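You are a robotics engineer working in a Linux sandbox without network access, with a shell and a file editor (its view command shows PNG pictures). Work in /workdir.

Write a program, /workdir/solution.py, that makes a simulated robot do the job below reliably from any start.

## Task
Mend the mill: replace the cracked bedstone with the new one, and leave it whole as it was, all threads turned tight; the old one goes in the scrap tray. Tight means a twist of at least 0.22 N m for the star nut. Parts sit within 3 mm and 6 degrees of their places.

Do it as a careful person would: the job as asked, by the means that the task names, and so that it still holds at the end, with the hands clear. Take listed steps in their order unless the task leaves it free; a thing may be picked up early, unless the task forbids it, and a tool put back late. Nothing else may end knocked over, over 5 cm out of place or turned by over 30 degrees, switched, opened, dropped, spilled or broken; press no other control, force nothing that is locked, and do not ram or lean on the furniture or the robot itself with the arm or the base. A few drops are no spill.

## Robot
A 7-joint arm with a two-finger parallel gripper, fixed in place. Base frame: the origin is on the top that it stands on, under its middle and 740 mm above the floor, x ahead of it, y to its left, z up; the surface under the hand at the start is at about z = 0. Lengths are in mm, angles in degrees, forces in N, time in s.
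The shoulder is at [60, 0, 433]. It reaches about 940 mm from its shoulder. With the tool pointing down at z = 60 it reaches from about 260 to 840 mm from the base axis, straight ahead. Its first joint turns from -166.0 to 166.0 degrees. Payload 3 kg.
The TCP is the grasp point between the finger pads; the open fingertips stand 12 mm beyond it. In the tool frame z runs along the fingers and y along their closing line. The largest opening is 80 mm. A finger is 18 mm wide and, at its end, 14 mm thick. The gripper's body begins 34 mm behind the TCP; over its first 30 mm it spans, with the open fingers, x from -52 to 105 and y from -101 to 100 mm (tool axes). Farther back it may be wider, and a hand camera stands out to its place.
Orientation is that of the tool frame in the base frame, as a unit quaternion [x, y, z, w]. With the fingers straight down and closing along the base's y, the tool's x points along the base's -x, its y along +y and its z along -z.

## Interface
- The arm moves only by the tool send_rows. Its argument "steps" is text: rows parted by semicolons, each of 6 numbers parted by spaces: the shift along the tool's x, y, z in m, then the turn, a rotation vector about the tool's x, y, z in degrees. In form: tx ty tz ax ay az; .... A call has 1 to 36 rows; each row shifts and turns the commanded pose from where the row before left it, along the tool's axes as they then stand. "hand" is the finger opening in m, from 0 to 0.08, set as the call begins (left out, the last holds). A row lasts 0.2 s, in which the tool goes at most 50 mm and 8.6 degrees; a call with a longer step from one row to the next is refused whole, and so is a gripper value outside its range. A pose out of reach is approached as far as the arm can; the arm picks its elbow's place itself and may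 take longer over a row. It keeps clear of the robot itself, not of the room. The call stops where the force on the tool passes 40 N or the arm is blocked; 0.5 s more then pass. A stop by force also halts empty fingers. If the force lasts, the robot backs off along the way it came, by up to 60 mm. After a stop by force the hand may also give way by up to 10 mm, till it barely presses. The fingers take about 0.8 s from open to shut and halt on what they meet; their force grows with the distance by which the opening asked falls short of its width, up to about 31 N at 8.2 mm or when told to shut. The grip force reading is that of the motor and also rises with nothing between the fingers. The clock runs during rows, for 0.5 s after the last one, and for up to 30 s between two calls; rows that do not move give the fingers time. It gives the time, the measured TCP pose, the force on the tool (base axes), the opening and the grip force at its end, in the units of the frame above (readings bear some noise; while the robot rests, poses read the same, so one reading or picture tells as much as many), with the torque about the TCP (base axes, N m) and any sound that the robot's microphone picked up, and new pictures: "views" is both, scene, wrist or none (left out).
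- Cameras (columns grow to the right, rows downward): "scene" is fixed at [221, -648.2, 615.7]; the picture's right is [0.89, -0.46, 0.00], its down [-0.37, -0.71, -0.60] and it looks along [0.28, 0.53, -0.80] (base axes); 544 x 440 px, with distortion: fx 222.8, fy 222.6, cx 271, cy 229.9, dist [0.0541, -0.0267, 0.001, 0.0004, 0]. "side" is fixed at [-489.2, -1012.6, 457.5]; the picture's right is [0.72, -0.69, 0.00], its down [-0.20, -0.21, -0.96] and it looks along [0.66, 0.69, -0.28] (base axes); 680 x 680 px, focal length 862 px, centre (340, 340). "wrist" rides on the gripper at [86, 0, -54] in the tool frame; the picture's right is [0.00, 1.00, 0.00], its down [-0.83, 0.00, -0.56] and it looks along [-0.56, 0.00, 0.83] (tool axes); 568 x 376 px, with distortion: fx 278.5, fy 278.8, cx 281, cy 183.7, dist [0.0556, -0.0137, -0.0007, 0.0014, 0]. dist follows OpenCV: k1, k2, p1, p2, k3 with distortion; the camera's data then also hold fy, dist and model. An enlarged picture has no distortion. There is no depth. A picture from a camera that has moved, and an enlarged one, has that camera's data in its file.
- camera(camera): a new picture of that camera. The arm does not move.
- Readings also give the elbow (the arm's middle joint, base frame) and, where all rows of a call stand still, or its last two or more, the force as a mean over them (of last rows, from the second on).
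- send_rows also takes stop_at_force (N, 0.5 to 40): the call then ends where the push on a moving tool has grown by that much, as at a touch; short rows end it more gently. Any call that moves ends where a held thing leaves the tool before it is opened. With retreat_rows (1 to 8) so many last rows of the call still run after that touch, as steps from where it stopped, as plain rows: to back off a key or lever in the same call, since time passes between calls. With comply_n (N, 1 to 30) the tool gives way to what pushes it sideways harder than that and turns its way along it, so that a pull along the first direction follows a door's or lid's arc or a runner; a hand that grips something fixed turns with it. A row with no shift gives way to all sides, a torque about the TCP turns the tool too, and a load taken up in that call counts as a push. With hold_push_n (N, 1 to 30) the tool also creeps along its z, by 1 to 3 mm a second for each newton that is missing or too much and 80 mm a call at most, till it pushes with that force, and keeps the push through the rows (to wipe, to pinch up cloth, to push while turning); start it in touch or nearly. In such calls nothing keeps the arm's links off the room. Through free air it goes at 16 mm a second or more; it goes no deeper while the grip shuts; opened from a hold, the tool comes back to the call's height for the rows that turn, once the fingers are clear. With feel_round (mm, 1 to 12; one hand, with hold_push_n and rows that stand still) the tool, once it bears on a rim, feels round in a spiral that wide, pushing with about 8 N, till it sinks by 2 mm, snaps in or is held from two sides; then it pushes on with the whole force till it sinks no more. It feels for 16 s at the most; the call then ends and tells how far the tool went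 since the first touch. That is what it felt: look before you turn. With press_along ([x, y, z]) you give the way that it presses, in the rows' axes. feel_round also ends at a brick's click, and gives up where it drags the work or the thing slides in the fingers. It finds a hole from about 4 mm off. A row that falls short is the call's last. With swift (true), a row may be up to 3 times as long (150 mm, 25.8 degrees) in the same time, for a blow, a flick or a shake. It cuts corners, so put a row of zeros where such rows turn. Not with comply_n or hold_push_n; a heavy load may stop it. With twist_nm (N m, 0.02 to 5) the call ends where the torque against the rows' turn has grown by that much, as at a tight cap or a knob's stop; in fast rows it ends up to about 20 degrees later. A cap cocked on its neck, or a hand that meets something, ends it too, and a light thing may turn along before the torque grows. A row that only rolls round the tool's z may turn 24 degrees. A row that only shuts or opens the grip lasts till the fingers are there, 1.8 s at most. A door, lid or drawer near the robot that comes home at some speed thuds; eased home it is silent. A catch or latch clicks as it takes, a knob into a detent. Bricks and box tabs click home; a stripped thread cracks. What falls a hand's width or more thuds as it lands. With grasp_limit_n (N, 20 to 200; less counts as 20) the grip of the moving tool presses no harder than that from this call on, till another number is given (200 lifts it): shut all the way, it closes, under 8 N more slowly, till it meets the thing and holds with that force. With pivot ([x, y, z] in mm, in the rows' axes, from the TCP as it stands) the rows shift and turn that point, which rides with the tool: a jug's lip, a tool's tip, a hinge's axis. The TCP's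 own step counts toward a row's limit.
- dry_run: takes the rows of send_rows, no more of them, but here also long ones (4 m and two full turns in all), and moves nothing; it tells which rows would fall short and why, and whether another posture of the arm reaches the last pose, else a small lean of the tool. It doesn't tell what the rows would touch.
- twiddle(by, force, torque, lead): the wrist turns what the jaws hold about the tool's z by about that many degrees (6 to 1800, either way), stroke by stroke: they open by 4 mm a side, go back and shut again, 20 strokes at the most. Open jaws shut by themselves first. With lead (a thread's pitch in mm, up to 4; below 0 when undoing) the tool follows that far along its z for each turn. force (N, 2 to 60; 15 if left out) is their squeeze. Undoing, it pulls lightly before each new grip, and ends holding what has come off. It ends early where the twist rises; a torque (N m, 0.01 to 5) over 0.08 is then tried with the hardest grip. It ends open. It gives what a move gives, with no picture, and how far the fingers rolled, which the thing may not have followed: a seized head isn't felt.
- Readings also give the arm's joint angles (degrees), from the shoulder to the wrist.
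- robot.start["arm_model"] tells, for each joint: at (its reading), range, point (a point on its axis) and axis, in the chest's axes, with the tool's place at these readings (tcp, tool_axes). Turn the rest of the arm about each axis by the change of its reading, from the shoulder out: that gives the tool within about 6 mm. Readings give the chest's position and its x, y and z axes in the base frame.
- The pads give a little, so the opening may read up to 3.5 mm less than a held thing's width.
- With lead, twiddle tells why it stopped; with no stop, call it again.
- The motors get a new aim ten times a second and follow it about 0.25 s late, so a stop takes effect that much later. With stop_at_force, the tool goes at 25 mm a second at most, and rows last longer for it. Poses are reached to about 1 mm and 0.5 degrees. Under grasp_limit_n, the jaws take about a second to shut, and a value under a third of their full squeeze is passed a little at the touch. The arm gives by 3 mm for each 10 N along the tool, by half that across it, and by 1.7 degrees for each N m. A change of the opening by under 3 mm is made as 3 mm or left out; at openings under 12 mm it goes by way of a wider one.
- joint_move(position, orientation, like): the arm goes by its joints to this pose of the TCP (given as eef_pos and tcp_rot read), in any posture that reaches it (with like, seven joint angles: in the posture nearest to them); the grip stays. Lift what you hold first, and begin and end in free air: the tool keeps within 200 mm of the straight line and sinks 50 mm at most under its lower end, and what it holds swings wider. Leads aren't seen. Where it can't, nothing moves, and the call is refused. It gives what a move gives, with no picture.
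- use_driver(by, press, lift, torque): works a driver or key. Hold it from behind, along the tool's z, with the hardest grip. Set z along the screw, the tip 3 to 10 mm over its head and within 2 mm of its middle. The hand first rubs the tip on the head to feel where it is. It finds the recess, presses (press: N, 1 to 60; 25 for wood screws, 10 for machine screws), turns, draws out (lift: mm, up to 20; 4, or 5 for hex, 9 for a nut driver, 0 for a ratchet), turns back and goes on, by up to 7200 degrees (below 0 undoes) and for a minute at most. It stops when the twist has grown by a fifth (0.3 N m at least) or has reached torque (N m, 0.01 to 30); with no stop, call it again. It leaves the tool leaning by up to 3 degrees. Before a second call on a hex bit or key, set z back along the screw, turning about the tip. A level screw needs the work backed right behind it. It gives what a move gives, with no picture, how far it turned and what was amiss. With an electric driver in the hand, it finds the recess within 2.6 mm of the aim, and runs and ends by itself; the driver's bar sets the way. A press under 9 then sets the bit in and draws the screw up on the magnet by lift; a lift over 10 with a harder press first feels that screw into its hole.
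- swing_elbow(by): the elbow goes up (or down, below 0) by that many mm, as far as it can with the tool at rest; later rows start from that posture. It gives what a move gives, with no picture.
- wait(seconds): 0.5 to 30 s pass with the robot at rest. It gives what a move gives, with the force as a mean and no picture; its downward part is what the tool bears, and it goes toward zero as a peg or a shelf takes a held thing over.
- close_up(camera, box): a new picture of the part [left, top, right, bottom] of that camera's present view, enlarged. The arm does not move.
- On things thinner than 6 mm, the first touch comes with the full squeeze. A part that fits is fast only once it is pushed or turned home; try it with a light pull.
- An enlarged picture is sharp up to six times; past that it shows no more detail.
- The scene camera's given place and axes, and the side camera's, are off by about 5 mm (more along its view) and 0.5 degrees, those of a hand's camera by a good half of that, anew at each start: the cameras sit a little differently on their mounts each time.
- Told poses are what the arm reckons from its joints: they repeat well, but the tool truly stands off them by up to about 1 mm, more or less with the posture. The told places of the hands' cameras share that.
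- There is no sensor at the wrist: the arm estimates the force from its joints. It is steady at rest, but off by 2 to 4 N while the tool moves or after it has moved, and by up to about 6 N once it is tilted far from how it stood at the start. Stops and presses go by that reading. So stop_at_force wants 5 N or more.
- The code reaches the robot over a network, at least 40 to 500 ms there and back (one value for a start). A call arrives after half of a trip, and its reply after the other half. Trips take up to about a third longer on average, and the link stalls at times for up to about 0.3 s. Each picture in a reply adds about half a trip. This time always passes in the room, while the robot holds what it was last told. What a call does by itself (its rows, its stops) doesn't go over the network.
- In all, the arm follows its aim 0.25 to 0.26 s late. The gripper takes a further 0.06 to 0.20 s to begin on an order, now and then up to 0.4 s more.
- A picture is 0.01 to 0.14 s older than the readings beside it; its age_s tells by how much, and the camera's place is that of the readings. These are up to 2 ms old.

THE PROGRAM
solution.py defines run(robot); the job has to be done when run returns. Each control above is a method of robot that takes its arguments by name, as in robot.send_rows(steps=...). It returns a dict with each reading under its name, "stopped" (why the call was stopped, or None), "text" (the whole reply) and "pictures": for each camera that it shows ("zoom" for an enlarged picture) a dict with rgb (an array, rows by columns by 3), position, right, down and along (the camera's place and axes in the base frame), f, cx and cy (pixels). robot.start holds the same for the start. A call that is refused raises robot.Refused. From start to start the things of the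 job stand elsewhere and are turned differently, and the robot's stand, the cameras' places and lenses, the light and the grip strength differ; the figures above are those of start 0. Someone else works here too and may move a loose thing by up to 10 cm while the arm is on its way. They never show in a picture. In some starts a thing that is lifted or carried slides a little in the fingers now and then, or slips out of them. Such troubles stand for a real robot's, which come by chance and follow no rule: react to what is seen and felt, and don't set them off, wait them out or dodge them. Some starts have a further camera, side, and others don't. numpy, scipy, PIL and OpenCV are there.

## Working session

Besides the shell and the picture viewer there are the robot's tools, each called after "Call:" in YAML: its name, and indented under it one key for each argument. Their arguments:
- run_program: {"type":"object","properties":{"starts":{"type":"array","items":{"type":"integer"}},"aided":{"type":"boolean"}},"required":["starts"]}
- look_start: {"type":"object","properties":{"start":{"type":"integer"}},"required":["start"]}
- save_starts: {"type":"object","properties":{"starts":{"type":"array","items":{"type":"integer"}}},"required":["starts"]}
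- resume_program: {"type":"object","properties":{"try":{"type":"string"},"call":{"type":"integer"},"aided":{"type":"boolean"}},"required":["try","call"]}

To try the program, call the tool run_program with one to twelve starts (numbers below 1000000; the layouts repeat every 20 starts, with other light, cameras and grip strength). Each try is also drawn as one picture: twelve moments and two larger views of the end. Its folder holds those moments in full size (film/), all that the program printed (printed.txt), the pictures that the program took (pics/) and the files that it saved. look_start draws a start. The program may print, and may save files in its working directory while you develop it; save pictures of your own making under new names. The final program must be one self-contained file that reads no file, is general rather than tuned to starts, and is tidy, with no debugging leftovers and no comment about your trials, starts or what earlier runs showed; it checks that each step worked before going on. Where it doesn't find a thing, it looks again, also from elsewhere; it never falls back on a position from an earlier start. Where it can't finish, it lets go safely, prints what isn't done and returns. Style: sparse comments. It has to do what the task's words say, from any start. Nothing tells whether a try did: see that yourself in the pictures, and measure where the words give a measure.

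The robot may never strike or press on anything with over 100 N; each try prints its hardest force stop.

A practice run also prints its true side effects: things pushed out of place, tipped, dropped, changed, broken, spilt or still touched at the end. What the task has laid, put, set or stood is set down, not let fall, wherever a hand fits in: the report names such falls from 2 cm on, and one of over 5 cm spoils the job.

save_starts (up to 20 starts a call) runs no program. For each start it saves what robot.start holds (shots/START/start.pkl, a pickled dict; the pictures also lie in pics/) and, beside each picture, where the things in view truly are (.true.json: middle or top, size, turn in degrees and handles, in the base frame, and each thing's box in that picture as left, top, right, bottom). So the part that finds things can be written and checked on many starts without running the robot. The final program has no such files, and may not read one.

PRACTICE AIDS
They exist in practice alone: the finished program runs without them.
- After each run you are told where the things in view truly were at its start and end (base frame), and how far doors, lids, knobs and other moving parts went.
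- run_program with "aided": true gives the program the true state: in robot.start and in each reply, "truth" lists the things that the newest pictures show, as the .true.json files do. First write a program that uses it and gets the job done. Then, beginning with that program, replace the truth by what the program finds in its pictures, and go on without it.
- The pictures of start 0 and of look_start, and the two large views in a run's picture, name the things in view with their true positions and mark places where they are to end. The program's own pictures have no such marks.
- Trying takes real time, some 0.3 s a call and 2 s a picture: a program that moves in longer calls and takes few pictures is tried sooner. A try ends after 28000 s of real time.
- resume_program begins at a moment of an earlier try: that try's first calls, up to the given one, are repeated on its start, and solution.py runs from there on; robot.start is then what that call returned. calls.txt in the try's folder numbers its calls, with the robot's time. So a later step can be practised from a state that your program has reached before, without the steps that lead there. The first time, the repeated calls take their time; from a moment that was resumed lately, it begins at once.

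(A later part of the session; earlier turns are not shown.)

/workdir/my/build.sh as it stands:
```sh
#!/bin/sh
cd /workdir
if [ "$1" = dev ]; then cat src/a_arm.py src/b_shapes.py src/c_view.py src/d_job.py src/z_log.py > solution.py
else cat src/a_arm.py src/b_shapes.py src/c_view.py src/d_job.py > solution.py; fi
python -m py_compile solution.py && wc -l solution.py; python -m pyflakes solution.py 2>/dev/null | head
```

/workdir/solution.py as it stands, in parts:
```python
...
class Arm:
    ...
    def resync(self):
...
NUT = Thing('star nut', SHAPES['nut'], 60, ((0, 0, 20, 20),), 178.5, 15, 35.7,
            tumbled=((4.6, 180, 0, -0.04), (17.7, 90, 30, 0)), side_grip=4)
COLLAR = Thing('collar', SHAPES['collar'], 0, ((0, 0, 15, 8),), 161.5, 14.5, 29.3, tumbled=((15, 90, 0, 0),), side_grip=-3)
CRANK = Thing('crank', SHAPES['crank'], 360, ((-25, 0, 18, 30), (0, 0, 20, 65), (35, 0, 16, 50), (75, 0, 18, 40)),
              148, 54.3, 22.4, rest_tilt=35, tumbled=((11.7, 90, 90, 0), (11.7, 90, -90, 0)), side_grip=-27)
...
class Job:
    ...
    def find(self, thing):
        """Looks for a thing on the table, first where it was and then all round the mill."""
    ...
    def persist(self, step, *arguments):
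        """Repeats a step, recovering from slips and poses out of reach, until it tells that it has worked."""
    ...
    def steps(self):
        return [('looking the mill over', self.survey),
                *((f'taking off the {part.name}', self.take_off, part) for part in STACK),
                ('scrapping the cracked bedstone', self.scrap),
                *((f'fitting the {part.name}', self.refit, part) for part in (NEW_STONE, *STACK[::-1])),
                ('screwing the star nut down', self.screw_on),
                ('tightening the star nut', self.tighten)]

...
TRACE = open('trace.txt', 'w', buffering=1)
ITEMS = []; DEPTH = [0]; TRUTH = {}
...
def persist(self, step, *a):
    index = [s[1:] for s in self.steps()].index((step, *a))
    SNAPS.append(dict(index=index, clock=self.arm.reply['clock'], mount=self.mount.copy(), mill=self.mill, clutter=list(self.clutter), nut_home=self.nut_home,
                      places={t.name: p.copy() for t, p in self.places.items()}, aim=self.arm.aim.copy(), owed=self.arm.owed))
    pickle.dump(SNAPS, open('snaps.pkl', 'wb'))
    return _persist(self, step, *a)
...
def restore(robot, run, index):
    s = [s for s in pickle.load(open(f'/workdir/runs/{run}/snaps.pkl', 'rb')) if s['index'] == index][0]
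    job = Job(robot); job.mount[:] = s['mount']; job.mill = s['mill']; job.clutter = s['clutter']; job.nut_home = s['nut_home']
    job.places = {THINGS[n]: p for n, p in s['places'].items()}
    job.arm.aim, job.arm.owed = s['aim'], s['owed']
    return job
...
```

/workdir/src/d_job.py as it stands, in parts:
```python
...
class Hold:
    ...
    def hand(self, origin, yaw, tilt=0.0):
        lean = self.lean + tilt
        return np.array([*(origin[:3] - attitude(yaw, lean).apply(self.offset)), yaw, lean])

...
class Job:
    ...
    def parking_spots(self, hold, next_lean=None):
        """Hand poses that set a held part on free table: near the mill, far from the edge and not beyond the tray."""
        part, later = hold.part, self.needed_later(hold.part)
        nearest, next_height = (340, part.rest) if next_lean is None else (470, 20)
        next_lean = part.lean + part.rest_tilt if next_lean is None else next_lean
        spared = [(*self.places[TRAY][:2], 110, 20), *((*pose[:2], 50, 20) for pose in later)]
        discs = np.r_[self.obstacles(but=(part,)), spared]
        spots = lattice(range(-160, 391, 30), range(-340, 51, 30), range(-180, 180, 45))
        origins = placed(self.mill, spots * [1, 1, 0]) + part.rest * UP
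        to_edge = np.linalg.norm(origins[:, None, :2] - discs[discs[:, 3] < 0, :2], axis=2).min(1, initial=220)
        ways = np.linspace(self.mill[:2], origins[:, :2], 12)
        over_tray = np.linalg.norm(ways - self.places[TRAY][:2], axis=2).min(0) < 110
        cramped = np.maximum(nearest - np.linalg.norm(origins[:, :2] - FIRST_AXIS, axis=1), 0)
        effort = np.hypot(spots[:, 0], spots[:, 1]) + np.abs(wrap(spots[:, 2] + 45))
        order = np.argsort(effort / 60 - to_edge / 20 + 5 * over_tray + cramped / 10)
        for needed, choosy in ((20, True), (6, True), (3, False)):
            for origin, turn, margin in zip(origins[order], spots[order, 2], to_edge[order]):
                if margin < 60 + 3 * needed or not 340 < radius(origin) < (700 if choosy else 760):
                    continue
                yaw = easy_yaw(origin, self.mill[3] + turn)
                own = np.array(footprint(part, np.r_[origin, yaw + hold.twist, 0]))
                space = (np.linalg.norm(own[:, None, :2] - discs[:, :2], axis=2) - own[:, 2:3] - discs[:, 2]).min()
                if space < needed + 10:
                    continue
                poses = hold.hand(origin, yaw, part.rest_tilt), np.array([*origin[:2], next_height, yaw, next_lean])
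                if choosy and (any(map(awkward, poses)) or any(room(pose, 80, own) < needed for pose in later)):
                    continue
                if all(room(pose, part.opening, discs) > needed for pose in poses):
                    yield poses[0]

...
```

```bash
cd /workdir; cat > my/exp9.py <<'E'

def run(robot):
    job = restore(robot, '066_start605', 10); job.arm.resync()
    job.places[COLLAR][:2] = 303, -292
    job.places[NUT][:2] = 346, -208
    job.places[CRANK][:2] = 350, -320
    try:
        job.find(CRANK)
        for _, *step in job.steps()[10:11]:
            job.persist(*step)
        print('step done')
    except Exception as e: traceback.print_exc(file=TRACE); print('FAILED', e)
    finally:
        pickle.dump(ITEMS, open('log.pkl', 'wb'))
E
my/build.sh dev; cat my/exp9.py >> solution.py
```

```text
1503 solution.py
```

Call:
resume_program:
  try: "065_start605"
  call: 296

```text
start 605: the program ran to its end; ended at 697 s after 57 calls; force stops 0; side effects: none; picture: runs/067_start605/film.png
truly, at the start (base frame, mm): new bedstone middle [497.0, -553.0, 9.0], turned 37.0 degrees; mill hopper middle [465.0, -313.0, 92.0], turned -45.0 degrees; mill crank middle [491.0, -339.0, 132.0], turned -45.0 degrees; brass collar middle [465.0, -313.0, 150.0], turned -45.0 degrees; star nut middle [465.0, -313.0, 164.0], turned -45.0 degrees; scrap tray top [670.0, -546.0, 4.0], turned -45.0 degrees
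truly, at the end (base frame, mm): new bedstone middle [466.0, -313.0, 64.0], turned 46.0 degrees; runner stone middle [465.0, -313.0, 82.0], turned -45.0 degrees; mill hopper middle [465.0, -312.0, 92.0], turned -42.0 degrees; mill crank middle [491.0, -339.0, 131.0], turned -45.0 degrees; brass collar middle [303.0, -292.0, 4.0], turned -43.0 degrees; star nut middle [346.0, -208.0, 10.0], turned 16.0 degrees; cracked bedstone middle [671.0, -540.0, 13.0], turned -75.0 degrees; scrap tray top [670.0, -546.0, 4.0], turned -45.0 degrees; leaflet middle [576.0, -88.0, 133.0], turned -45.0 degrees; peg board middle [310.0, -58.0, 27.0], turned -45.0 degrees; scrap tray middle [670.0, -546.0, 13.0], turned -45.0 degrees
step done
```

```bash
cd /workdir; grep -E "^ {0,6}[<>]|stopped|heard|pause,hand|> reachable|SEARCH" runs/067_start605/trace.txt | grep -vE "> (confirm|see_in_hand|lift_off|approach|grasp)|< lift_off" | cut -c1-170 | head -70; my/build.sh
```

```text
> find crank
  SEARCH crank [351.1,-327.8,54.3,-67.1,35.0,0.0] support 0.68 
  SEARCH crank [360.2,-322.3,11.7,74.1,90.0,90.0] support 0.22 
  SEARCH crank [370.8,-404.6,11.7,198.7,90.0,-90.0] support 0.28 
  SEARCH crank [351.4,-327.9,54.3,-67.2,35.0,0.0] support 0.72 
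  SEARCH crank [382.0,-379.0,11.7,-63.0,90.0,90.0] support 0.25 
  SEARCH crank [358.8,-324.8,11.7,110.9,90.0,-90.0] support 0.22 
< find None [351.4,-327.9,54.3,-67.2,35.0,0.0]
> refit crank
  > pick crank
      > reachable ([351.4,-327.9,54.3,-105.2,35.0])
      < reachable [351.4,-327.9,54.3,-105.2,35.0] 
      < confirm True [351.5,-327.2,54.3,-67.2,35.0,0.0]
    < approach True 
      610s pause,hand [351.5,-327.2,54.3,-105.2,35.0] e [-0.2,-1.0,0.7] F [0.5,-0.1,4.8] Tz 0.1 gap 23.4 sw 2 j3 2.1 
      < see_in_hand [-1.4,0.8,-3.7,33.5] 
    < grasp None Hold([0.3,-0.0,1.1],0.0,38.0)
  < pick None 
  > park
    > reachable .
    < reachable [365.9,-398.6,55.0,-90.1,35.0] 
    > set_down [365.9,-398.6,55.0,-90.1,35.0]
      > update_hold
      < update_hold None Hold([0.3,0.0,1.1],0.0,24.9)
      629s step,stop_at_force [366.4,-399.4,54.9,-90.1,35.0] e [-0.2,-1.3,0.0] F [-0.7,0.0,1.7] Tz -0.01 gap 23.4 sw 1 j3 0.4 stopped in row 6: the force on the tool chan
      631s pause,hand [366.4,-399.4,54.9,-90.1,35.0] e [-0.1,-1.3,0.1] F [0.1,-0.7,1.5] Tz -0.01 gap 46.4 sw 1 j3 0.4 
      < confirm False [366.2,-399.8,54.3,-65.2,35.0,0.0]
      > find crank
        SEARCH crank [380.9,-395.3,54.3,-69.0,35.0,0.0] support 0.69 
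        SEARCH crank [424.6,-464.6,11.7,36.5,90.0,90.0] support 0.26 
        SEARCH crank [399.5,-473.5,11.7,202.2,90.0,-90.0] support 0.23 
        SEARCH crank [381.3,-395.5,54.3,-69.1,35.0,0.0] support 0.73 
        SEARCH crank [387.3,-421.4,11.7,116.1,90.0,90.0] support 0.22 
        SEARCH crank [399.3,-418.0,11.7,102.8,90.0,-90.0] support 0.22 
      < find None [381.3,-395.5,54.3,-69.1,35.0,0.0]
    < set_down True 
  < park None 
< refit False 
> refit crank
  > pick crank
      > reachable ([381.3,-395.5,54.3,-69.1,35.0],[381.3,-395.5,54.3,-107.1,35.0],[381.3,-395.5,54.3,-91.1,35.0])
      < reachable [381.3,-395.5,54.3,-69.1,35.0] 
      < confirm True [380.6,-395.0,54.3,-69.2,35.0,0.0]
    < approach True 
      668s pause,hand [380.6,-395.0,54.3,-69.2,35.0] e [0.7,-1.0,0.3] F [-1.4,1.5,1.0] Tz -0.19 gap 22.7 sw 1 j3 0.1 
      < see_in_hand [1.1,1.1,0.2,1.7] 
    < grasp None Hold([0.9,-0.0,0.9],0.0,-0.0)
  < pick None 
  > put_on
    > reachable ([465.7,-313.6,148.9,-45.1,0.0])
    < reachable [465.7,-313.6,148.9,-45.1,0.0] 
    > update_hold
      < see_in_hand [0.3,1.5,-0.0,0.6] 
    < update_hold None Hold([0.9,0.0,0.9],0.0,0.6)
    > pass_tip [465.6,-313.6,227.4,-45.7,0.0]
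    < pass_tip True 
    > slide_home [465.6,-313.6,148.9,-45.7,0.0]
      691s step,stop_at_force [465.6,-313.6,148.9,-45.7,0.0] e [-0.2,0.1,0.0] F [-1.3,0.8,0.9] Tz 0.03 gap 22.7 sw 2 j3 4.5 stopped in row 8: the force on the tool change
    < slide_home True 
    692s pause,hand [465.6,-313.6,148.9,-45.7,0.0] e [-0.2,0.1,0.0] F [-0.9,0.3,0.3] Tz 0.03 gap 46.4 sw 2 j3 4.4 
  < put_on None 
  > locate crank
    > see_on_spindle crank
    < see_on_spindle [464.5,-312.4,150.0,-46.4,0.0,0.0] 
  < locate None [465.0,-313.0,148.0,-46.4,0.0,0.0]
< refit True 
1404 solution.py
```

```bash
cd /workdir; python - <<'E'
p='src/d_job.py'; s=open(p).read()
old='''                poses = hold.hand(origin, yaw, part.rest_tilt), np.array([*origin[:2], next_height, yaw, next_lean])
'''
new='''                next_yaw = yaw + hold.twist * (part is CRANK)
                poses = hold.hand(origin, yaw, part.rest_tilt), np.array([*origin[:2], next_height, next_yaw, next_lean])
'''
assert s.count(old)==1; open(p,'w').write(s.replace(old,new))
E
my/build.sh; cp solution.py my/final_c.py
```

```text
1405 solution.py
```

Call:
run_program:
  starts: [610,611,612,613,614,615,616,617,618,619]

```text
start 610: the program ran to its end; ended at 715 s after 421 calls; force stops 0; side effects: none; picture: runs/068_start610/film.png
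truly, at the start (base frame, mm): new bedstone middle [670.0, 93.0, 9.0], turned -153.0 degrees; mill hopper middle [500.0, 158.0, 92.0], turned 0.0 degrees; mill crank middle [537.0, 158.0, 132.0], turned 0.0 degrees; brass collar middle [500.0, 158.0, 150.0], turned 0.0 degrees; star nut middle [500.0, 158.0, 164.0], turned 0.0 degrees; scrap tray top [810.0, 138.0, 4.0], turned 0.0 degrees; leaflet middle [570.0, 455.0, 133.0], turned 12.0 degrees; peg board middle [210.0, 228.0, 27.0], turned 0.0 degrees
truly, at the end (base frame, mm): new bedstone middle [500.0, 159.0, 64.0], turned -90.0 degrees; runner stone middle [500.0, 158.0, 82.0], turned 0.0 degrees; mill hopper middle [500.0, 158.0, 92.0], turned 0.0 degrees; mill crank middle [536.0, 159.0, 132.0], turned 1.0 degrees; brass collar middle [499.0, 159.0, 150.0], turned 2.0 degrees; star nut middle [500.0, 158.0, 164.0], turned -16.0 degrees; cracked bedstone middle [810.0, 137.0, 13.0], turned -46.0 degrees; scrap tray top [811.0, 138.0, 4.0], turned 0.0 degrees; leaflet middle [570.0, 455.0, 133.0], turned 12.0 degrees; peg board middle [210.0, 228.0, 27.0], turned 0.0 degrees; scrap tray middle [811.0, 138.0, 13.0], turned 0.0 degrees
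The mill is mended.

start 611: the program ran to its end; ended at 734 s after 422 calls; force stops 0; side effects: none; picture: runs/068_start611/film.png
truly, at the start (base frame, mm): new bedstone middle [498.0, 256.0, 9.0], turned -165.0 degrees; runner stone middle [350.0, 208.0, 81.0], turned 0.0 degrees; mill hopper middle [350.0, 208.0, 92.0], turned 0.0 degrees; mill crank middle [387.0, 208.0, 132.0], turned 0.0 degrees; brass collar middle [350.0, 208.0, 150.0], turned 0.0 degrees; star nut middle [350.0, 208.0, 164.0], turned 0.0 degrees; scrap tray top [660.0, 188.0, 4.0], turned 0.0 degrees; leaflet middle [308.0, 437.0, 133.0], turned -2.0 degrees
truly, at the end (base frame, mm): new bedstone middle [350.0, 208.0, 64.0], turned -180.0 degrees; runner stone middle [350.0, 208.0, 82.0], turned 0.0 degrees; mill hopper middle [351.0, 208.0, 92.0], turned 0.0 degrees; mill crank middle [386.0, 208.0, 132.0], turned 0.0 degrees; brass collar middle [349.0, 208.0, 150.0], turned -1.0 degrees; star nut middle [350.0, 208.0, 164.0], turned 26.0 degrees; cracked bedstone middle [661.0, 190.0, 13.0], turned 117.0 degrees; scrap tray top [660.0, 188.0, 4.0], turned 0.0 degrees; leaflet middle [308.0, 437.0, 133.0], turned -2.0 degrees; peg board middle [60.0, 278.0, 27.0], turned 0.0 degrees; scrap tray middle [660.0, 188.0, 13.0], turned 0.0 degrees
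The mill is mended.

start 612: the program ran to its end; ended at 748 s after 418 calls; force stops 0; side effects: none; picture: runs/068_start612/film.png
truly, at the start (base frame, mm): new bedstone middle [563.0, -103.0, 9.0], turned -100.0 degrees; runner stone middle [500.0, 58.0, 81.0], turned 0.0 degrees; mill hopper middle [500.0, 58.0, 92.0], turned 0.0 degrees; mill crank middle [537.0, 58.0, 132.0], turned 0.0 degrees; brass collar middle [500.0, 58.0, 150.0], turned 0.0 degrees; star nut middle [500.0, 58.0, 164.0], turned 0.0 degrees; scrap tray top [810.0, 38.0, 4.0], turned 0.0 degrees
truly, at the end (base frame, mm): new bedstone middle [500.0, 58.0, 64.0], turned -89.0 degrees; runner stone middle [499.0, 58.0, 82.0], turned 0.0 degrees; mill hopper middle [500.0, 57.0, 92.0], turned 0.0 degrees; mill crank middle [536.0, 58.0, 132.0], turned -1.0 degrees; brass collar middle [500.0, 58.0, 150.0], turned -3.0 degrees; star nut middle [500.0, 58.0, 164.0], turned 41.0 degrees; cracked bedstone middle [810.0, 35.0, 13.0], turned -45.0 degrees; scrap tray top [811.0, 38.0, 4.0], turned 0.0 degrees; leaflet middle [527.0, 339.0, 133.0], turned 0.0 degrees; peg board middle [210.0, 128.0, 27.0], turned 0.0 degrees; scrap tray middle [811.0, 38.0, 13.0], turned 0.0 degrees
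The mill is mended.

start 613: the program ran to its end; ended at 912 s after 499 calls; force stops 0; side effects: none; picture: runs/068_start613/film.png
truly, at the start (base frame, mm): new bedstone middle [401.0, 296.0, 9.0], turned -160.0 degrees; runner stone middle [171.0, 324.0, 81.0], turned 45.0 degrees; mill hopper middle [171.0, 324.0, 92.0], turned 45.0 degrees; mill crank middle [197.0, 350.0, 132.0], turned 45.0 degrees; brass collar middle [171.0, 324.0, 150.0], turned 45.0 degrees; star nut middle [171.0, 324.0, 164.0], turned 45.0 degrees; scrap tray top [313.0, 467.0, 4.0], turned -108.0 degrees; scrap tray middle [313.0, 467.0, 13.0], turned -108.0 degrees; leaflet middle [50.0, 610.0, 133.0], turned 37.0 degrees
truly, at the end (base frame, mm): new bedstone middle [171.0, 324.0, 64.0], turned -134.0 degrees; runner stone middle [172.0, 323.0, 82.0], turned 45.0 degrees; mill hopper middle [172.0, 324.0, 92.0], turned 41.0 degrees; mill crank middle [197.0, 349.0, 132.0], turned 45.0 degrees; brass collar middle [171.0, 323.0, 150.0], turned 40.0 degrees; star nut middle [171.0, 324.0, 164.0], turned 27.0 degrees; cracked bedstone middle [318.0, 468.0, 13.0], turned 100.0 degrees; scrap tray top [313.0, 467.0, 4.0], turned -108.0 degrees; scrap tray middle [313.0, 467.0, 13.0], turned -108.0 degrees; leaflet middle [50.0, 610.0, 133.0], turned 37.0 degrees; peg board middle [-83.0, 169.0, 27.0], turned 45.0 degrees
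The mill is mended.

start 614: the program ran to its end; ended at 786 s after 418 calls; force stops 0; side effects: none; picture: runs/068_start614/film.png
truly, at the start (base frame, mm): new bedstone middle [591.0, 137.0, 9.0], turned 67.0 degrees; runner stone middle [350.0, 108.0, 81.0], turned 0.0 degrees; mill hopper middle [350.0, 108.0, 92.0], turned 0.0 degrees; mill crank middle [387.0, 108.0, 132.0], turned 0.0 degrees; brass collar middle [350.0, 108.0, 150.0], turned 0.0 degrees; star nut middle [350.0, 108.0, 164.0], turned 0.0 degrees; scrap tray top [585.0, -18.0, 4.0], turned -80.0 degrees; leaflet middle [297.0, 401.0, 133.0], turned -13.0 degrees
truly, at the end (base frame, mm): new bedstone middle [350.0, 108.0, 64.0], turned 90.0 degrees; runner stone middle [350.0, 108.0, 82.0], turned 0.0 degrees; mill hopper middle [350.0, 108.0, 92.0], turned 0.0 degrees; mill crank middle [386.0, 108.0, 132.0], turned -1.0 degrees; brass collar middle [349.0, 108.0, 150.0], turned 0.0 degrees; star nut middle [350.0, 108.0, 164.0], turned -19.0 degrees; cracked bedstone middle [586.0, -16.0, 13.0], turned 146.0 degrees; scrap tray top [585.0, -18.0, 4.0], turned -80.0 degrees; leaflet middle [297.0, 401.0, 133.0], turned -13.0 degrees; scrap tray middle [585.0, -18.0, 13.0], turned -80.0 degrees; peg board middle [60.0, 178.0, 27.0], turned 0.0 degrees
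The mill is mended.

start 615: the program ran to its end; ended at 811 s after 417 calls; force stops 0; side effects: none; picture: runs/068_start615/film.png
truly, at the start (base frame, mm): new bedstone middle [450.0, 15.0, 9.0], turned 105.0 degrees; mill hopper middle [450.0, 158.0, 92.0], turned 0.0 degrees; mill crank middle [487.0, 158.0, 132.0], turned 0.0 degrees; brass collar middle [450.0, 158.0, 150.0], turned 0.0 degrees; star nut middle [450.0, 158.0, 164.0], turned 0.0 degrees; scrap tray top [760.0, 138.0, 4.0], turned 0.0 degrees; peg board middle [160.0, 228.0, 27.0], turned 0.0 degrees
truly, at the end (base frame, mm): new bedstone middle [450.0, 158.0, 64.0], turned 90.0 degrees; runner stone middle [450.0, 158.0, 82.0], turned 0.0 degrees; mill hopper middle [451.0, 158.0, 92.0], turned 0.0 degrees; mill crank middle [486.0, 158.0, 132.0], turned -1.0 degrees; brass collar middle [450.0, 158.0, 150.0], turned 0.0 degrees; star nut middle [450.0, 158.0, 164.0], turned 40.0 degrees; cracked bedstone middle [757.0, 140.0, 13.0], turned -45.0 degrees; scrap tray top [760.0, 138.0, 4.0], turned 0.0 degrees; leaflet middle [542.0, 384.0, 133.0], turned 6.0 degrees; peg board middle [160.0, 228.0, 27.0], turned 0.0 degrees; scrap tray middle [760.0, 138.0, 13.0], turned 0.0 degrees
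The mill is mended.

start 616: the program ran to its end; ended at 702 s after 429 calls; force stops 0; side effects: none; picture: runs/068_start616/film.png
truly, at the start (base frame, mm): new bedstone middle [421.0, -404.0, 9.0], turned -120.0 degrees; mill hopper middle [501.0, -277.0, 92.0], turned -45.0 degrees; mill crank middle [526.0, -303.0, 132.0], turned -45.0 degrees; brass collar middle [501.0, -277.0, 150.0], turned -45.0 degrees; star nut middle [501.0, -277.0, 164.0], turned -45.0 degrees; scrap tray top [706.0, -511.0, 4.0], turned -45.0 degrees; leaflet middle [677.0, -107.0, 133.0], turned -48.0 degrees; peg board middle [345.0, -23.0, 27.0], turned -45.0 degrees
truly, at the end (base frame, mm): new bedstone middle [500.0, -277.0, 64.0], turned -135.0 degrees; runner stone middle [501.0, -277.0, 82.0], turned -45.0 degrees; mill hopper middle [502.0, -278.0, 92.0], turned -45.0 degrees; mill crank middle [526.0, -304.0, 132.0], turned -46.0 degrees; brass collar middle [501.0, -277.0, 150.0], turned -45.0 degrees; star nut middle [501.0, -277.0, 164.0], turned -5.0 degrees; cracked bedstone middle [699.0, -513.0, 13.0], turned -75.0 degrees; scrap tray top [706.0, -511.0, 4.0], turned -45.0 degrees; leaflet middle [677.0, -107.0, 133.0], turned -48.0 degrees; peg board middle [345.0, -23.0, 27.0], turned -45.0 degrees; scrap tray middle [706.0, -511.0, 13.0], turned -45.0 degrees
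The mill is mended.

start 617: the program ran to its end; ended at 742 s after 431 calls; force stops 0; side effects: none; picture: runs/068_start617/film.png
truly, at the start (base frame, mm): new bedstone middle [574.0, -173.0, 9.0], turned 73.0 degrees; mill hopper middle [430.0, -65.0, 92.0], turned -45.0 degrees; mill crank middle [456.0, -91.0, 132.0], turned -45.0 degrees; brass collar middle [430.0, -65.0, 150.0], turned -45.0 degrees; star nut middle [430.0, -65.0, 164.0], turned -45.0 degrees; scrap tray top [635.0, -299.0, 4.0], turned -45.0 degrees; peg board middle [275.0, 189.0, 27.0], turned -45.0 degrees; leaflet middle [670.0, 65.0, 133.0], turned -31.0 degrees
truly, at the end (base frame, mm): new bedstone middle [429.0, -65.0, 64.0], turned 45.0 degrees; runner stone middle [429.0, -66.0, 82.0], turned -45.0 degrees; mill hopper middle [428.0, -65.0, 92.0], turned -45.0 degrees; mill crank middle [455.0, -91.0, 132.0], turned -46.0 degrees; brass collar middle [430.0, -65.0, 150.0], turned -48.0 degrees; star nut middle [430.0, -65.0, 164.0], turned -60.0 degrees; cracked bedstone middle [637.0, -298.0, 13.0], turned 164.0 degrees; scrap tray top [635.0, -300.0, 4.0], turned -45.0 degrees; leaflet middle [670.0, 65.0, 133.0], turned -31.0 degrees; peg board middle [275.0, 189.0, 27.0], turned -45.0 degrees; scrap tray middle [635.0, -300.0, 13.0], turned -45.0 degrees
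The mill is mended.

start 618: the program ran to its end; ended at 916 s after 474 calls; force stops 0; side effects: none; picture: runs/068_start618/film.png
truly, at the start (base frame, mm): new bedstone middle [489.0, -330.0, 9.0], turned -154.0 degrees; runner stone middle [430.0, -207.0, 81.0], turned -45.0 degrees; mill hopper middle [430.0, -207.0, 92.0], turned -45.0 degrees; mill crank middle [456.0, -232.0, 132.0], turned -45.0 degrees; brass collar middle [430.0, -207.0, 150.0], turned -45.0 degrees; star nut middle [430.0, -207.0, 164.0], turned -45.0 degrees; scrap tray top [635.0, -440.0, 4.0], turned -45.0 degrees
truly, at the end (base frame, mm): new bedstone middle [430.0, -207.0, 64.0], turned 135.0 degrees; runner stone middle [430.0, -207.0, 82.0], turned -45.0 degrees; mill hopper middle [431.0, -207.0, 92.0], turned -49.0 degrees; mill crank middle [455.0, -232.0, 132.0], turned -46.0 degrees; brass collar middle [430.0, -206.0, 150.0], turned -45.0 degrees; star nut middle [430.0, -207.0, 164.0], turned 57.0 degrees; cracked bedstone middle [635.0, -438.0, 13.0], turned -90.0 degrees; scrap tray top [636.0, -440.0, 4.0], turned -45.0 degrees; leaflet middle [586.0, 32.0, 133.0], turned -39.0 degrees; peg board middle [275.0, 48.0, 27.0], turned -45.0 degrees; scrap tray middle [636.0, -440.0, 13.0], turned -45.0 degrees
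The mill is mended.

start 619: the program ran to its end; ended at 798 s after 427 calls; force stops 0; side effects: none; picture: runs/068_start619/film.png
truly, at the start (base frame, mm): new bedstone middle [584.0, 113.0, 9.0], turned -90.0 degrees; runner stone middle [450.0, 158.0, 81.0], turned 0.0 degrees; mill hopper middle [450.0, 158.0, 92.0], turned 0.0 degrees; mill crank middle [487.0, 158.0, 132.0], turned 0.0 degrees; brass collar middle [450.0, 158.0, 150.0], turned 0.0 degrees; star nut middle [450.0, 158.0, 164.0], turned 0.0 degrees; scrap tray top [760.0, 138.0, 4.0], turned 0.0 degrees; leaflet middle [583.0, 444.0, 133.0], turned -8.0 degrees
truly, at the end (base frame, mm): new bedstone middle [450.0, 158.0, 64.0], turned 180.0 degrees; runner stone middle [450.0, 158.0, 82.0], turned 0.0 degrees; mill hopper middle [449.0, 159.0, 92.0], turned 4.0 degrees; mill crank middle [486.0, 160.0, 132.0], turned 3.0 degrees; brass collar middle [450.0, 158.0, 150.0], turned -2.0 degrees; star nut middle [450.0, 158.0, 164.0], turned -18.0 degrees; cracked bedstone middle [760.0, 140.0, 13.0], turned -45.0 degrees; scrap tray top [761.0, 139.0, 4.0], turned 0.0 degrees; leaflet middle [583.0, 444.0, 133.0], turned -8.0 degrees; peg board middle [160.0, 228.0, 27.0], turned 0.0 degrees; scrap tray middle [761.0, 139.0, 13.0], turned 0.0 degrees
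The mill is mended.
```

```bash
cd /workdir; cmp solution.py my/final_c.py && cmp solution.py runs/068_start610/solution.py && echo same; for r in runs/068_*; do echo "$r close_ups $(grep -c close_up $r/calls.txt) joint_moves $(grep -c joint_move $r/calls.txt) | $(grep -iE 'fall|fell|force|slip' $r/printed.txt | head -2 | cut -c1-100)"; done; cat my/t39.py
```

```text
same
runs/068_start610 close_ups 0 joint_moves 0 | 
runs/068_start611 close_ups 0 joint_moves 0 | 
runs/068_start612 close_ups 0 joint_moves 0 | 
runs/068_start613 close_ups 3 joint_moves 0 | 
runs/068_start614 close_ups 0 joint_moves 0 | 
runs/068_start615 close_ups 0 joint_moves 0 | 
runs/068_start616 close_ups 0 joint_moves 0 | 
runs/068_start617 close_ups 1 joint_moves 0 | 
runs/068_start618 close_ups 2 joint_moves 0 | 
runs/068_start619 close_ups 0 joint_moves 0 | 
import glob,re,sys,os
import numpy as np
rows=[]
for d in sorted(glob.glob('runs/0*_start*')):
    f=d+'/trace.txt'
    if not os.path.exists(f): continue
    L=open(f).read().split('\n')
    if not any('> survey' in l for l in L): continue
    mill=None; step=''; last=''; drop=-99
    for i,l in enumerate(L):
        m=re.search(r'< survey \w+ \[([-\d.]+),([-\d.]+)',l)
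        if m: mill=np.array([float(m[1]),float(m[2])])
        if re.match(r'> (take_off|refit|scrap)',l): step=l[2:]
        if 'DROP' in l: drop=i
        if re.match(r' *\d+s ',l): last=l
        if re.match(r'<! .*Slipped',l) and i-drop>14:
            m=re.search(r'\[([-\d.]+),([-\d.]+),([-\d.]+)',last); p=np.array([float(v) for v in m.groups()])
            loc=next((x for x in L[i:] if re.match(r'  <!? locate',x) or re.match(r'  < locate',x)),'')
            m=re.search(r'\[([-\d.]+),([-\d.]+),([-\d.]+),([-\d.]+),([-\d.]+)',loc)
            q=np.array([float(v) for v in m.groups()]) if m else None
            print(d[5:],step[:22].ljust(22),'d%4.0f z%4.0f'%(np.linalg.norm(p[:2]-mill),p[2]),'->','LOST' if q is None else 'd%4.0f z%4.0f tilt%4.0f'%(np.linalg.norm(q[:2]-mill),q[2],q[4]), open(d+'/printed.txt').read()[:9])
```

Call:
run_program:
  starts: [620,621,622,623,624,625,626,627,628,629]

```text
start 620: the program ran to its end; ended at 796 s after 412 calls; force stops 0; side effects: none; picture: runs/069_start620/film.png
truly, at the start (base frame, mm): new bedstone middle [43.0, -472.0, 9.0], turned 65.0 degrees; runner stone middle [158.0, -350.0, 81.0], turned -90.0 degrees; mill hopper middle [158.0, -350.0, 92.0], turned -90.0 degrees; mill crank middle [158.0, -387.0, 132.0], turned -90.0 degrees; brass collar middle [158.0, -350.0, 150.0], turned -90.0 degrees; star nut middle [158.0, -350.0, 164.0], turned -90.0 degrees; scrap tray top [165.0, -588.0, 4.0], turned 97.0 degrees
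truly, at the end (base frame, mm): new bedstone middle [158.0, -350.0, 64.0], turned 90.0 degrees; runner stone middle [157.0, -350.0, 82.0], turned -90.0 degrees; mill hopper middle [159.0, -350.0, 92.0], turned -74.0 degrees; mill crank middle [157.0, -386.0, 132.0], turned -91.0 degrees; brass collar middle [158.0, -349.0, 150.0], turned -90.0 degrees; star nut middle [158.0, -350.0, 164.0], turned -108.0 degrees; cracked bedstone middle [163.0, -588.0, 13.0], turned -38.0 degrees; scrap tray top [165.0, -588.0, 4.0], turned 97.0 degrees; leaflet middle [385.0, -441.0, 133.0], turned -95.0 degrees; scrap tray middle [165.0, -588.0, 13.0], turned 97.0 degrees; peg board middle [228.0, -60.0, 27.0], turned -90.0 degrees
The mill is mended.

start 621: the program ran to its end; ended at 748 s after 424 calls; force stops 0; side effects: none; picture: runs/069_start621/film.png
truly, at the start (base frame, mm): new bedstone middle [668.0, 52.0, 9.0], turned -93.0 degrees; runner stone middle [500.0, 158.0, 81.0], turned 0.0 degrees; mill hopper middle [500.0, 158.0, 92.0], turned 0.0 degrees; mill crank middle [537.0, 158.0, 132.0], turned 0.0 degrees; brass collar middle [500.0, 158.0, 150.0], turned 0.0 degrees; star nut middle [500.0, 158.0, 164.0], turned 0.0 degrees; scrap tray top [810.0, 138.0, 4.0], turned 0.0 degrees; leaflet middle [434.0, 439.0, 133.0], turned 8.0 degrees; peg board middle [210.0, 228.0, 27.0], turned 0.0 degrees
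truly, at the end (base frame, mm): new bedstone middle [500.0, 159.0, 64.0], turned -90.0 degrees; runner stone middle [500.0, 159.0, 82.0], turned -179.0 degrees; mill hopper middle [500.0, 158.0, 92.0], turned 0.0 degrees; mill crank middle [536.0, 159.0, 132.0], turned 1.0 degrees; brass collar middle [499.0, 158.0, 150.0], turned -1.0 degrees; star nut middle [500.0, 158.0, 164.0], turned -78.0 degrees; cracked bedstone middle [810.0, 136.0, 13.0], turned -45.0 degrees; scrap tray top [810.0, 138.0, 4.0], turned 0.0 degrees; leaflet middle [434.0, 439.0, 133.0], turned 8.0 degrees; peg board middle [210.0, 228.0, 27.0], turned 0.0 degrees; scrap tray middle [810.0, 138.0, 13.0], turned 0.0 degrees
The mill is mended.

start 622: the program ran to its end; ended at 868 s after 424 calls; force stops 0; side effects: none; picture: runs/069_start622/film.png
truly, at the start (base frame, mm): new bedstone middle [647.0, 8.0, 9.0], turned 52.0 degrees; mill hopper middle [550.0, 108.0, 92.0], turned 0.0 degrees; mill crank middle [587.0, 108.0, 132.0], turned 0.0 degrees; brass collar middle [550.0, 108.0, 150.0], turned 0.0 degrees; star nut middle [550.0, 108.0, 164.0], turned 0.0 degrees; scrap tray top [788.0, 81.0, 4.0], turned 144.0 degrees
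truly, at the end (base frame, mm): new bedstone middle [550.0, 108.0, 64.0], turned 90.0 degrees; runner stone middle [549.0, 108.0, 82.0], turned 0.0 degrees; mill hopper middle [551.0, 107.0, 92.0], turned 0.0 degrees; mill crank middle [586.0, 109.0, 132.0], turned 1.0 degrees; brass collar middle [549.0, 108.0, 150.0], turned -5.0 degrees; star nut middle [550.0, 108.0, 164.0], turned 40.0 degrees; cracked bedstone middle [787.0, 80.0, 13.0], turned -171.0 degrees; scrap tray top [788.0, 81.0, 4.0], turned 144.0 degrees; leaflet middle [516.0, 364.0, 133.0], turned 2.0 degrees; scrap tray middle [788.0, 81.0, 13.0], turned 144.0 degrees; peg board middle [260.0, 178.0, 27.0], turned 0.0 degrees
The mill is mended.

start 623: the program ran to its end; ended at 856 s after 422 calls; force stops 0; side effects: none; picture: runs/069_start623/film.png
truly, at the start (base frame, mm): new bedstone middle [500.0, 339.0, 9.0], turned 65.0 degrees; mill hopper middle [400.0, 258.0, 92.0], turned 0.0 degrees; mill crank middle [436.0, 258.0, 132.0], turned 0.0 degrees; brass collar middle [400.0, 258.0, 150.0], turned 0.0 degrees; star nut middle [400.0, 258.0, 164.0], turned 0.0 degrees; scrap tray top [710.0, 238.0, 4.0], turned 0.0 degrees; peg board middle [110.0, 328.0, 27.0], turned 0.0 degrees
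truly, at the end (base frame, mm): new bedstone middle [400.0, 258.0, 64.0], turned 0.0 degrees; runner stone middle [399.0, 258.0, 82.0], turned -1.0 degrees; mill hopper middle [401.0, 258.0, 92.0], turned 0.0 degrees; mill crank middle [436.0, 257.0, 132.0], turned -1.0 degrees; brass collar middle [399.0, 258.0, 150.0], turned 0.0 degrees; star nut middle [400.0, 258.0, 164.0], turned -75.0 degrees; cracked bedstone middle [705.0, 242.0, 13.0], turned -60.0 degrees; scrap tray top [710.0, 239.0, 4.0], turned 0.0 degrees; leaflet middle [496.0, 551.0, 133.0], turned 9.0 degrees; peg board middle [110.0, 328.0, 27.0], turned 0.0 degrees; scrap tray middle [710.0, 239.0, 13.0], turned 0.0 degrees
The mill is mended.

start 624: the program ran to its end; ended at 850 s after 423 calls; force stops 0; side effects: none; picture: runs/069_start624/film.png
truly, at the start (base frame, mm): new bedstone middle [600.0, -84.0, 9.0], turned 120.0 degrees; runner stone middle [450.0, 58.0, 81.0], turned 0.0 degrees; mill hopper middle [450.0, 58.0, 92.0], turned 0.0 degrees; mill crank middle [487.0, 58.0, 132.0], turned 0.0 degrees; brass collar middle [450.0, 58.0, 150.0], turned 0.0 degrees; star nut middle [450.0, 58.0, 164.0], turned 0.0 degrees; scrap tray top [760.0, 38.0, 4.0], turned 0.0 degrees; leaflet middle [416.0, 351.0, 133.0], turned 11.0 degrees
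truly, at the end (base frame, mm): new bedstone middle [450.0, 58.0, 64.0], turned 90.0 degrees; runner stone middle [450.0, 57.0, 82.0], turned 0.0 degrees; mill hopper middle [450.0, 58.0, 92.0], turned 0.0 degrees; mill crank middle [486.0, 57.0, 132.0], turned -1.0 degrees; brass collar middle [450.0, 58.0, 150.0], turned 1.0 degrees; star nut middle [450.0, 58.0, 164.0], turned -17.0 degrees; cracked bedstone middle [759.0, 37.0, 13.0], turned -45.0 degrees; scrap tray top [761.0, 38.0, 4.0], turned 0.0 degrees; leaflet middle [416.0, 351.0, 133.0], turned 11.0 degrees; peg board middle [160.0, 128.0, 27.0], turned 0.0 degrees; scrap tray middle [761.0, 38.0, 13.0], turned 0.0 degrees
The mill is mended.

start 625: the program ran to its end; ended at 749 s after 450 calls; force stops 0; side effects: none; picture: runs/069_start625/film.png
truly, at the start (base frame, mm): new bedstone middle [497.0, -553.0, 9.0], turned 37.0 degrees; mill hopper middle [465.0, -313.0, 92.0], turned -45.0 degrees; mill crank middle [491.0, -339.0, 132.0], turned -45.0 degrees; brass collar middle [465.0, -313.0, 150.0], turned -45.0 degrees; star nut middle [465.0, -313.0, 164.0], turned -45.0 degrees; scrap tray top [670.0, -546.0, 4.0], turned -45.0 degrees
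truly, at the end (base frame, mm): new bedstone middle [465.0, -312.0, 64.0], turned 45.0 degrees; runner stone middle [465.0, -313.0, 82.0], turned -45.0 degrees; mill hopper middle [465.0, -313.0, 92.0], turned -46.0 degrees; mill crank middle [490.0, -339.0, 132.0], turned -46.0 degrees; brass collar middle [465.0, -313.0, 150.0], turned -47.0 degrees; star nut middle [465.0, -313.0, 164.0], turned 117.0 degrees; cracked bedstone middle [666.0, -548.0, 13.0], turned -75.0 degrees; scrap tray top [670.0, -546.0, 4.0], turned -45.0 degrees; leaflet middle [576.0, -88.0, 133.0], turned -45.0 degrees; peg board middle [310.0, -58.0, 27.0], turned -45.0 degrees; scrap tray middle [670.0, -546.0, 13.0], turned -45.0 degrees
The mill is mended.

start 626: the program ran to its end; ended at 898 s after 472 calls; force stops 0; side effects: none; picture: runs/069_start626/film.png
truly, at the start (base frame, mm): new bedstone middle [681.0, 5.0, 9.0], turned 130.0 degrees; runner stone middle [550.0, 158.0, 81.0], turned 0.0 degrees; mill hopper middle [550.0, 158.0, 92.0], turned 0.0 degrees; mill crank middle [587.0, 158.0, 132.0], turned 0.0 degrees; brass collar middle [550.0, 158.0, 150.0], turned 0.0 degrees; star nut middle [550.0, 158.0, 164.0], turned 0.0 degrees; scrap tray top [860.0, 138.0, 4.0], turned 0.0 degrees
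truly, at the end (base frame, mm): new bedstone middle [550.0, 158.0, 64.0], turned 90.0 degrees; runner stone middle [550.0, 158.0, 82.0], turned 0.0 degrees; mill hopper middle [551.0, 159.0, 92.0], turned 0.0 degrees; mill crank middle [586.0, 158.0, 132.0], turned -1.0 degrees; brass collar middle [549.0, 159.0, 150.0], turned 11.0 degrees; star nut middle [550.0, 158.0, 164.0], turned 38.0 degrees; cracked bedstone middle [856.0, 139.0, 13.0], turned -45.0 degrees; scrap tray top [860.0, 138.0, 4.0], turned 0.0 degrees; leaflet middle [570.0, 409.0, 133.0], turned 2.0 degrees; peg board middle [260.0, 228.0, 27.0], turned 0.0 degrees; scrap tray middle [860.0, 138.0, 13.0], turned 0.0 degrees
The mill is mended.

start 627: the program ran to its end; ended at 749 s after 409 calls; force stops 0; side effects: none; picture: runs/069_start627/film.png
truly, at the start (base frame, mm): new bedstone middle [579.0, 115.0, 9.0], turned -26.0 degrees; runner stone middle [450.0, 58.0, 81.0], turned 0.0 degrees; mill hopper middle [450.0, 58.0, 92.0], turned 0.0 degrees; mill crank middle [487.0, 58.0, 132.0], turned 0.0 degrees; brass collar middle [450.0, 58.0, 150.0], turned 0.0 degrees; star nut middle [450.0, 58.0, 164.0], turned 0.0 degrees; scrap tray top [760.0, 38.0, 4.0], turned 0.0 degrees; leaflet middle [358.0, 328.0, 133.0], turned -2.0 degrees
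truly, at the end (base frame, mm): new bedstone middle [450.0, 58.0, 64.0], turned -90.0 degrees; runner stone middle [450.0, 58.0, 82.0], turned 0.0 degrees; mill hopper middle [450.0, 58.0, 92.0], turned 0.0 degrees; mill crank middle [486.0, 57.0, 132.0], turned -1.0 degrees; brass collar middle [450.0, 58.0, 150.0], turned 1.0 degrees; star nut middle [450.0, 58.0, 164.0], turned -17.0 degrees; cracked bedstone middle [758.0, 40.0, 13.0], turned -45.0 degrees; scrap tray top [760.0, 38.0, 4.0], turned 0.0 degrees; leaflet middle [358.0, 328.0, 133.0], turned -2.0 degrees; peg board middle [160.0, 128.0, 27.0], turned 0.0 degrees; scrap tray middle [760.0, 38.0, 13.0], turned 0.0 degrees
The mill is mended.

start 628: the program ran to its end; ended at 796 s after 407 calls; force stops 0; side effects: none; picture: runs/069_start628/film.png
truly, at the start (base frame, mm): new bedstone middle [736.0, 41.0, 9.0], turned 0.0 degrees; runner stone middle [500.0, 158.0, 81.0], turned 0.0 degrees; mill hopper middle [500.0, 158.0, 92.0], turned 0.0 degrees; mill crank middle [537.0, 158.0, 132.0], turned 0.0 degrees; brass collar middle [500.0, 158.0, 150.0], turned 0.0 degrees; star nut middle [500.0, 158.0, 164.0], turned 0.0 degrees; scrap tray top [710.0, 185.0, 4.0], turned 120.0 degrees
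truly, at the end (base frame, mm): new bedstone middle [500.0, 158.0, 64.0], turned 0.0 degrees; runner stone middle [500.0, 158.0, 82.0], turned 1.0 degrees; mill hopper middle [501.0, 159.0, 92.0], turned 0.0 degrees; mill crank middle [536.0, 159.0, 132.0], turned 1.0 degrees; brass collar middle [499.0, 158.0, 150.0], turned 0.0 degrees; star nut middle [500.0, 158.0, 164.0], turned -18.0 degrees; cracked bedstone middle [709.0, 184.0, 13.0], turned -15.0 degrees; scrap tray top [710.0, 186.0, 4.0], turned 120.0 degrees; scrap tray middle [710.0, 186.0, 13.0], turned 120.0 degrees; leaflet middle [486.0, 468.0, 133.0], turned -10.0 degrees; peg board middle [210.0, 228.0, 27.0], turned 0.0 degrees
The mill is mended.

start 629: the program ran to its end; ended at 780 s after 406 calls; force stops 0; side effects: none; picture: runs/069_start629/film.png
truly, at the start (base frame, mm): new bedstone middle [635.0, -14.0, 9.0], turned 142.0 degrees; runner stone middle [450.0, 108.0, 81.0], turned 0.0 degrees; mill hopper middle [450.0, 108.0, 92.0], turned 0.0 degrees; mill crank middle [487.0, 108.0, 132.0], turned 0.0 degrees; brass collar middle [450.0, 108.0, 150.0], turned 0.0 degrees; star nut middle [450.0, 108.0, 164.0], turned 0.0 degrees; scrap tray top [668.0, 127.0, 4.0], turned 152.0 degrees
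truly, at the end (base frame, mm): new bedstone middle [450.0, 108.0, 64.0], turned -180.0 degrees; runner stone middle [450.0, 109.0, 82.0], turned 0.0 degrees; mill hopper middle [451.0, 108.0, 92.0], turned 0.0 degrees; mill crank middle [486.0, 108.0, 132.0], turned -1.0 degrees; brass collar middle [449.0, 108.0, 150.0], turned -1.0 degrees; star nut middle [450.0, 108.0, 164.0], turned -16.0 degrees; cracked bedstone middle [667.0, 128.0, 13.0], turned 106.0 degrees; scrap tray top [668.0, 127.0, 4.0], turned 152.0 degrees; leaflet middle [363.0, 367.0, 133.0], turned 11.0 degrees; scrap tray middle [668.0, 127.0, 13.0], turned 152.0 degrees; peg board middle [160.0, 178.0, 27.0], turned 0.0 degrees
The mill is mended.
```

```bash
cd /workdir; cmp solution.py my/final_c.py && cmp solution.py runs/069_start629/solution.py && echo same
for r in runs/068_* runs/069_*; do echo -n "${r##*start}:$(grep -c close_up $r/calls.txt) "; done; echo
cat runs/069_start626/printed.txt | cut -c1-300; python -m pyflakes solution.py; grep -nE "open\(|pickle|truth|TODO|start [0-9]|trial" solution.py; grep -n "print(" solution.py; grep -n "#" solution.py | cut -c1-150
```

```text
same
610:0 611:0 612:0 613:3 614:0 615:0 616:0 617:1 618:2 619:0 620:1 621:1 622:0 623:0 624:1 625:2 626:2 627:0 628:0 629:0 
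The mill is mended.
513:    trials = []
515:        trial = pose + np.r_[0, 0, 0, turn]
516:        scores = view.support(shape, trial, shifts) - toll * np.linalg.norm(shifts, axis=1)
517:        trials.append((scores.max(), trial + np.r_[shifts[scores.argmax()], 0, 0, 0]))
518:    pose = refine([view], shape, max(trials, key=lambda t: t[0])[1], spread)[0]
660:def footprint(thing, place):
695:                discs += footprint(thing, place)
1106:                own = np.array(footprint(part, np.r_[origin, yaw + hold.twist, 0]))
1402:            print(f'Stopped: {trouble}. Not done: {", ".join(name for name, *_ in steps[index:])}.')
1405:    print('The mill is mended.')
62:# A hand pose is [x, y, z, yaw, lean]. At yaw 0 the wrist camera is on the -x side;
63:# a positive lean tips the hand's body toward the yaw and lifts the camera.
219:        # A stop by force halts the fingers as well.
352:# A part's pose is [x, y, z, yaw, tilt, twist]: turns about z, the new y and its own axis.
553:    symmetry: float   # the least turn that looks the same; 0 if it is round
554:    discs: tuple      # what it takes up on the table: (x, y, radius, height)
560:    tumbled: tuple = ()      # how else it may lie after a fall: (height, tilt, twist, toll on its score)
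561:    side_grip: float = 0.0   # how far along its axis it is taken when it lies on its side
578:# The spindle is too long for an upright hand to reach the stones.
601:LEAN_UP, LEAN_DOWN = 50.0, -35.0   # as far as the hand can lean close to the table
608:    offset: np.ndarray   # the part's origin in the tool frame
609:    lean: float          # the hand's lean with the part upright
610:    twist: float         # the part's yaw less the hand's
681:    # The room. The mill's frame has x along the crank and y toward the leaflet behind the mill.
716:    # Moving.
757:    # Seeing.
878:        # The collar's faces are alike, and it is tipped up more easily from the far side.
939:    # Handling.
953:            # A part that has rolled up to something can still be taken at a slant, a flat one also by its faces.
960:            # Taken across the tips of its lobes, the nut comes to stand on two of them.
1041:                # The fingers have caught something else as well.
1161:        # Tilting the stone keeps the leaning hand above the tray's walls.
1216:            # Fingers low on the crank's sleeve stop at the hopper's rim; sideways ones must back out from under its arm.
1249:    # The nut is turned in strokes: open, roll back, shut, roll.
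1335:    # The steps of the job; each tells whether it has worked.
python3.13: No module named pyflakes
```

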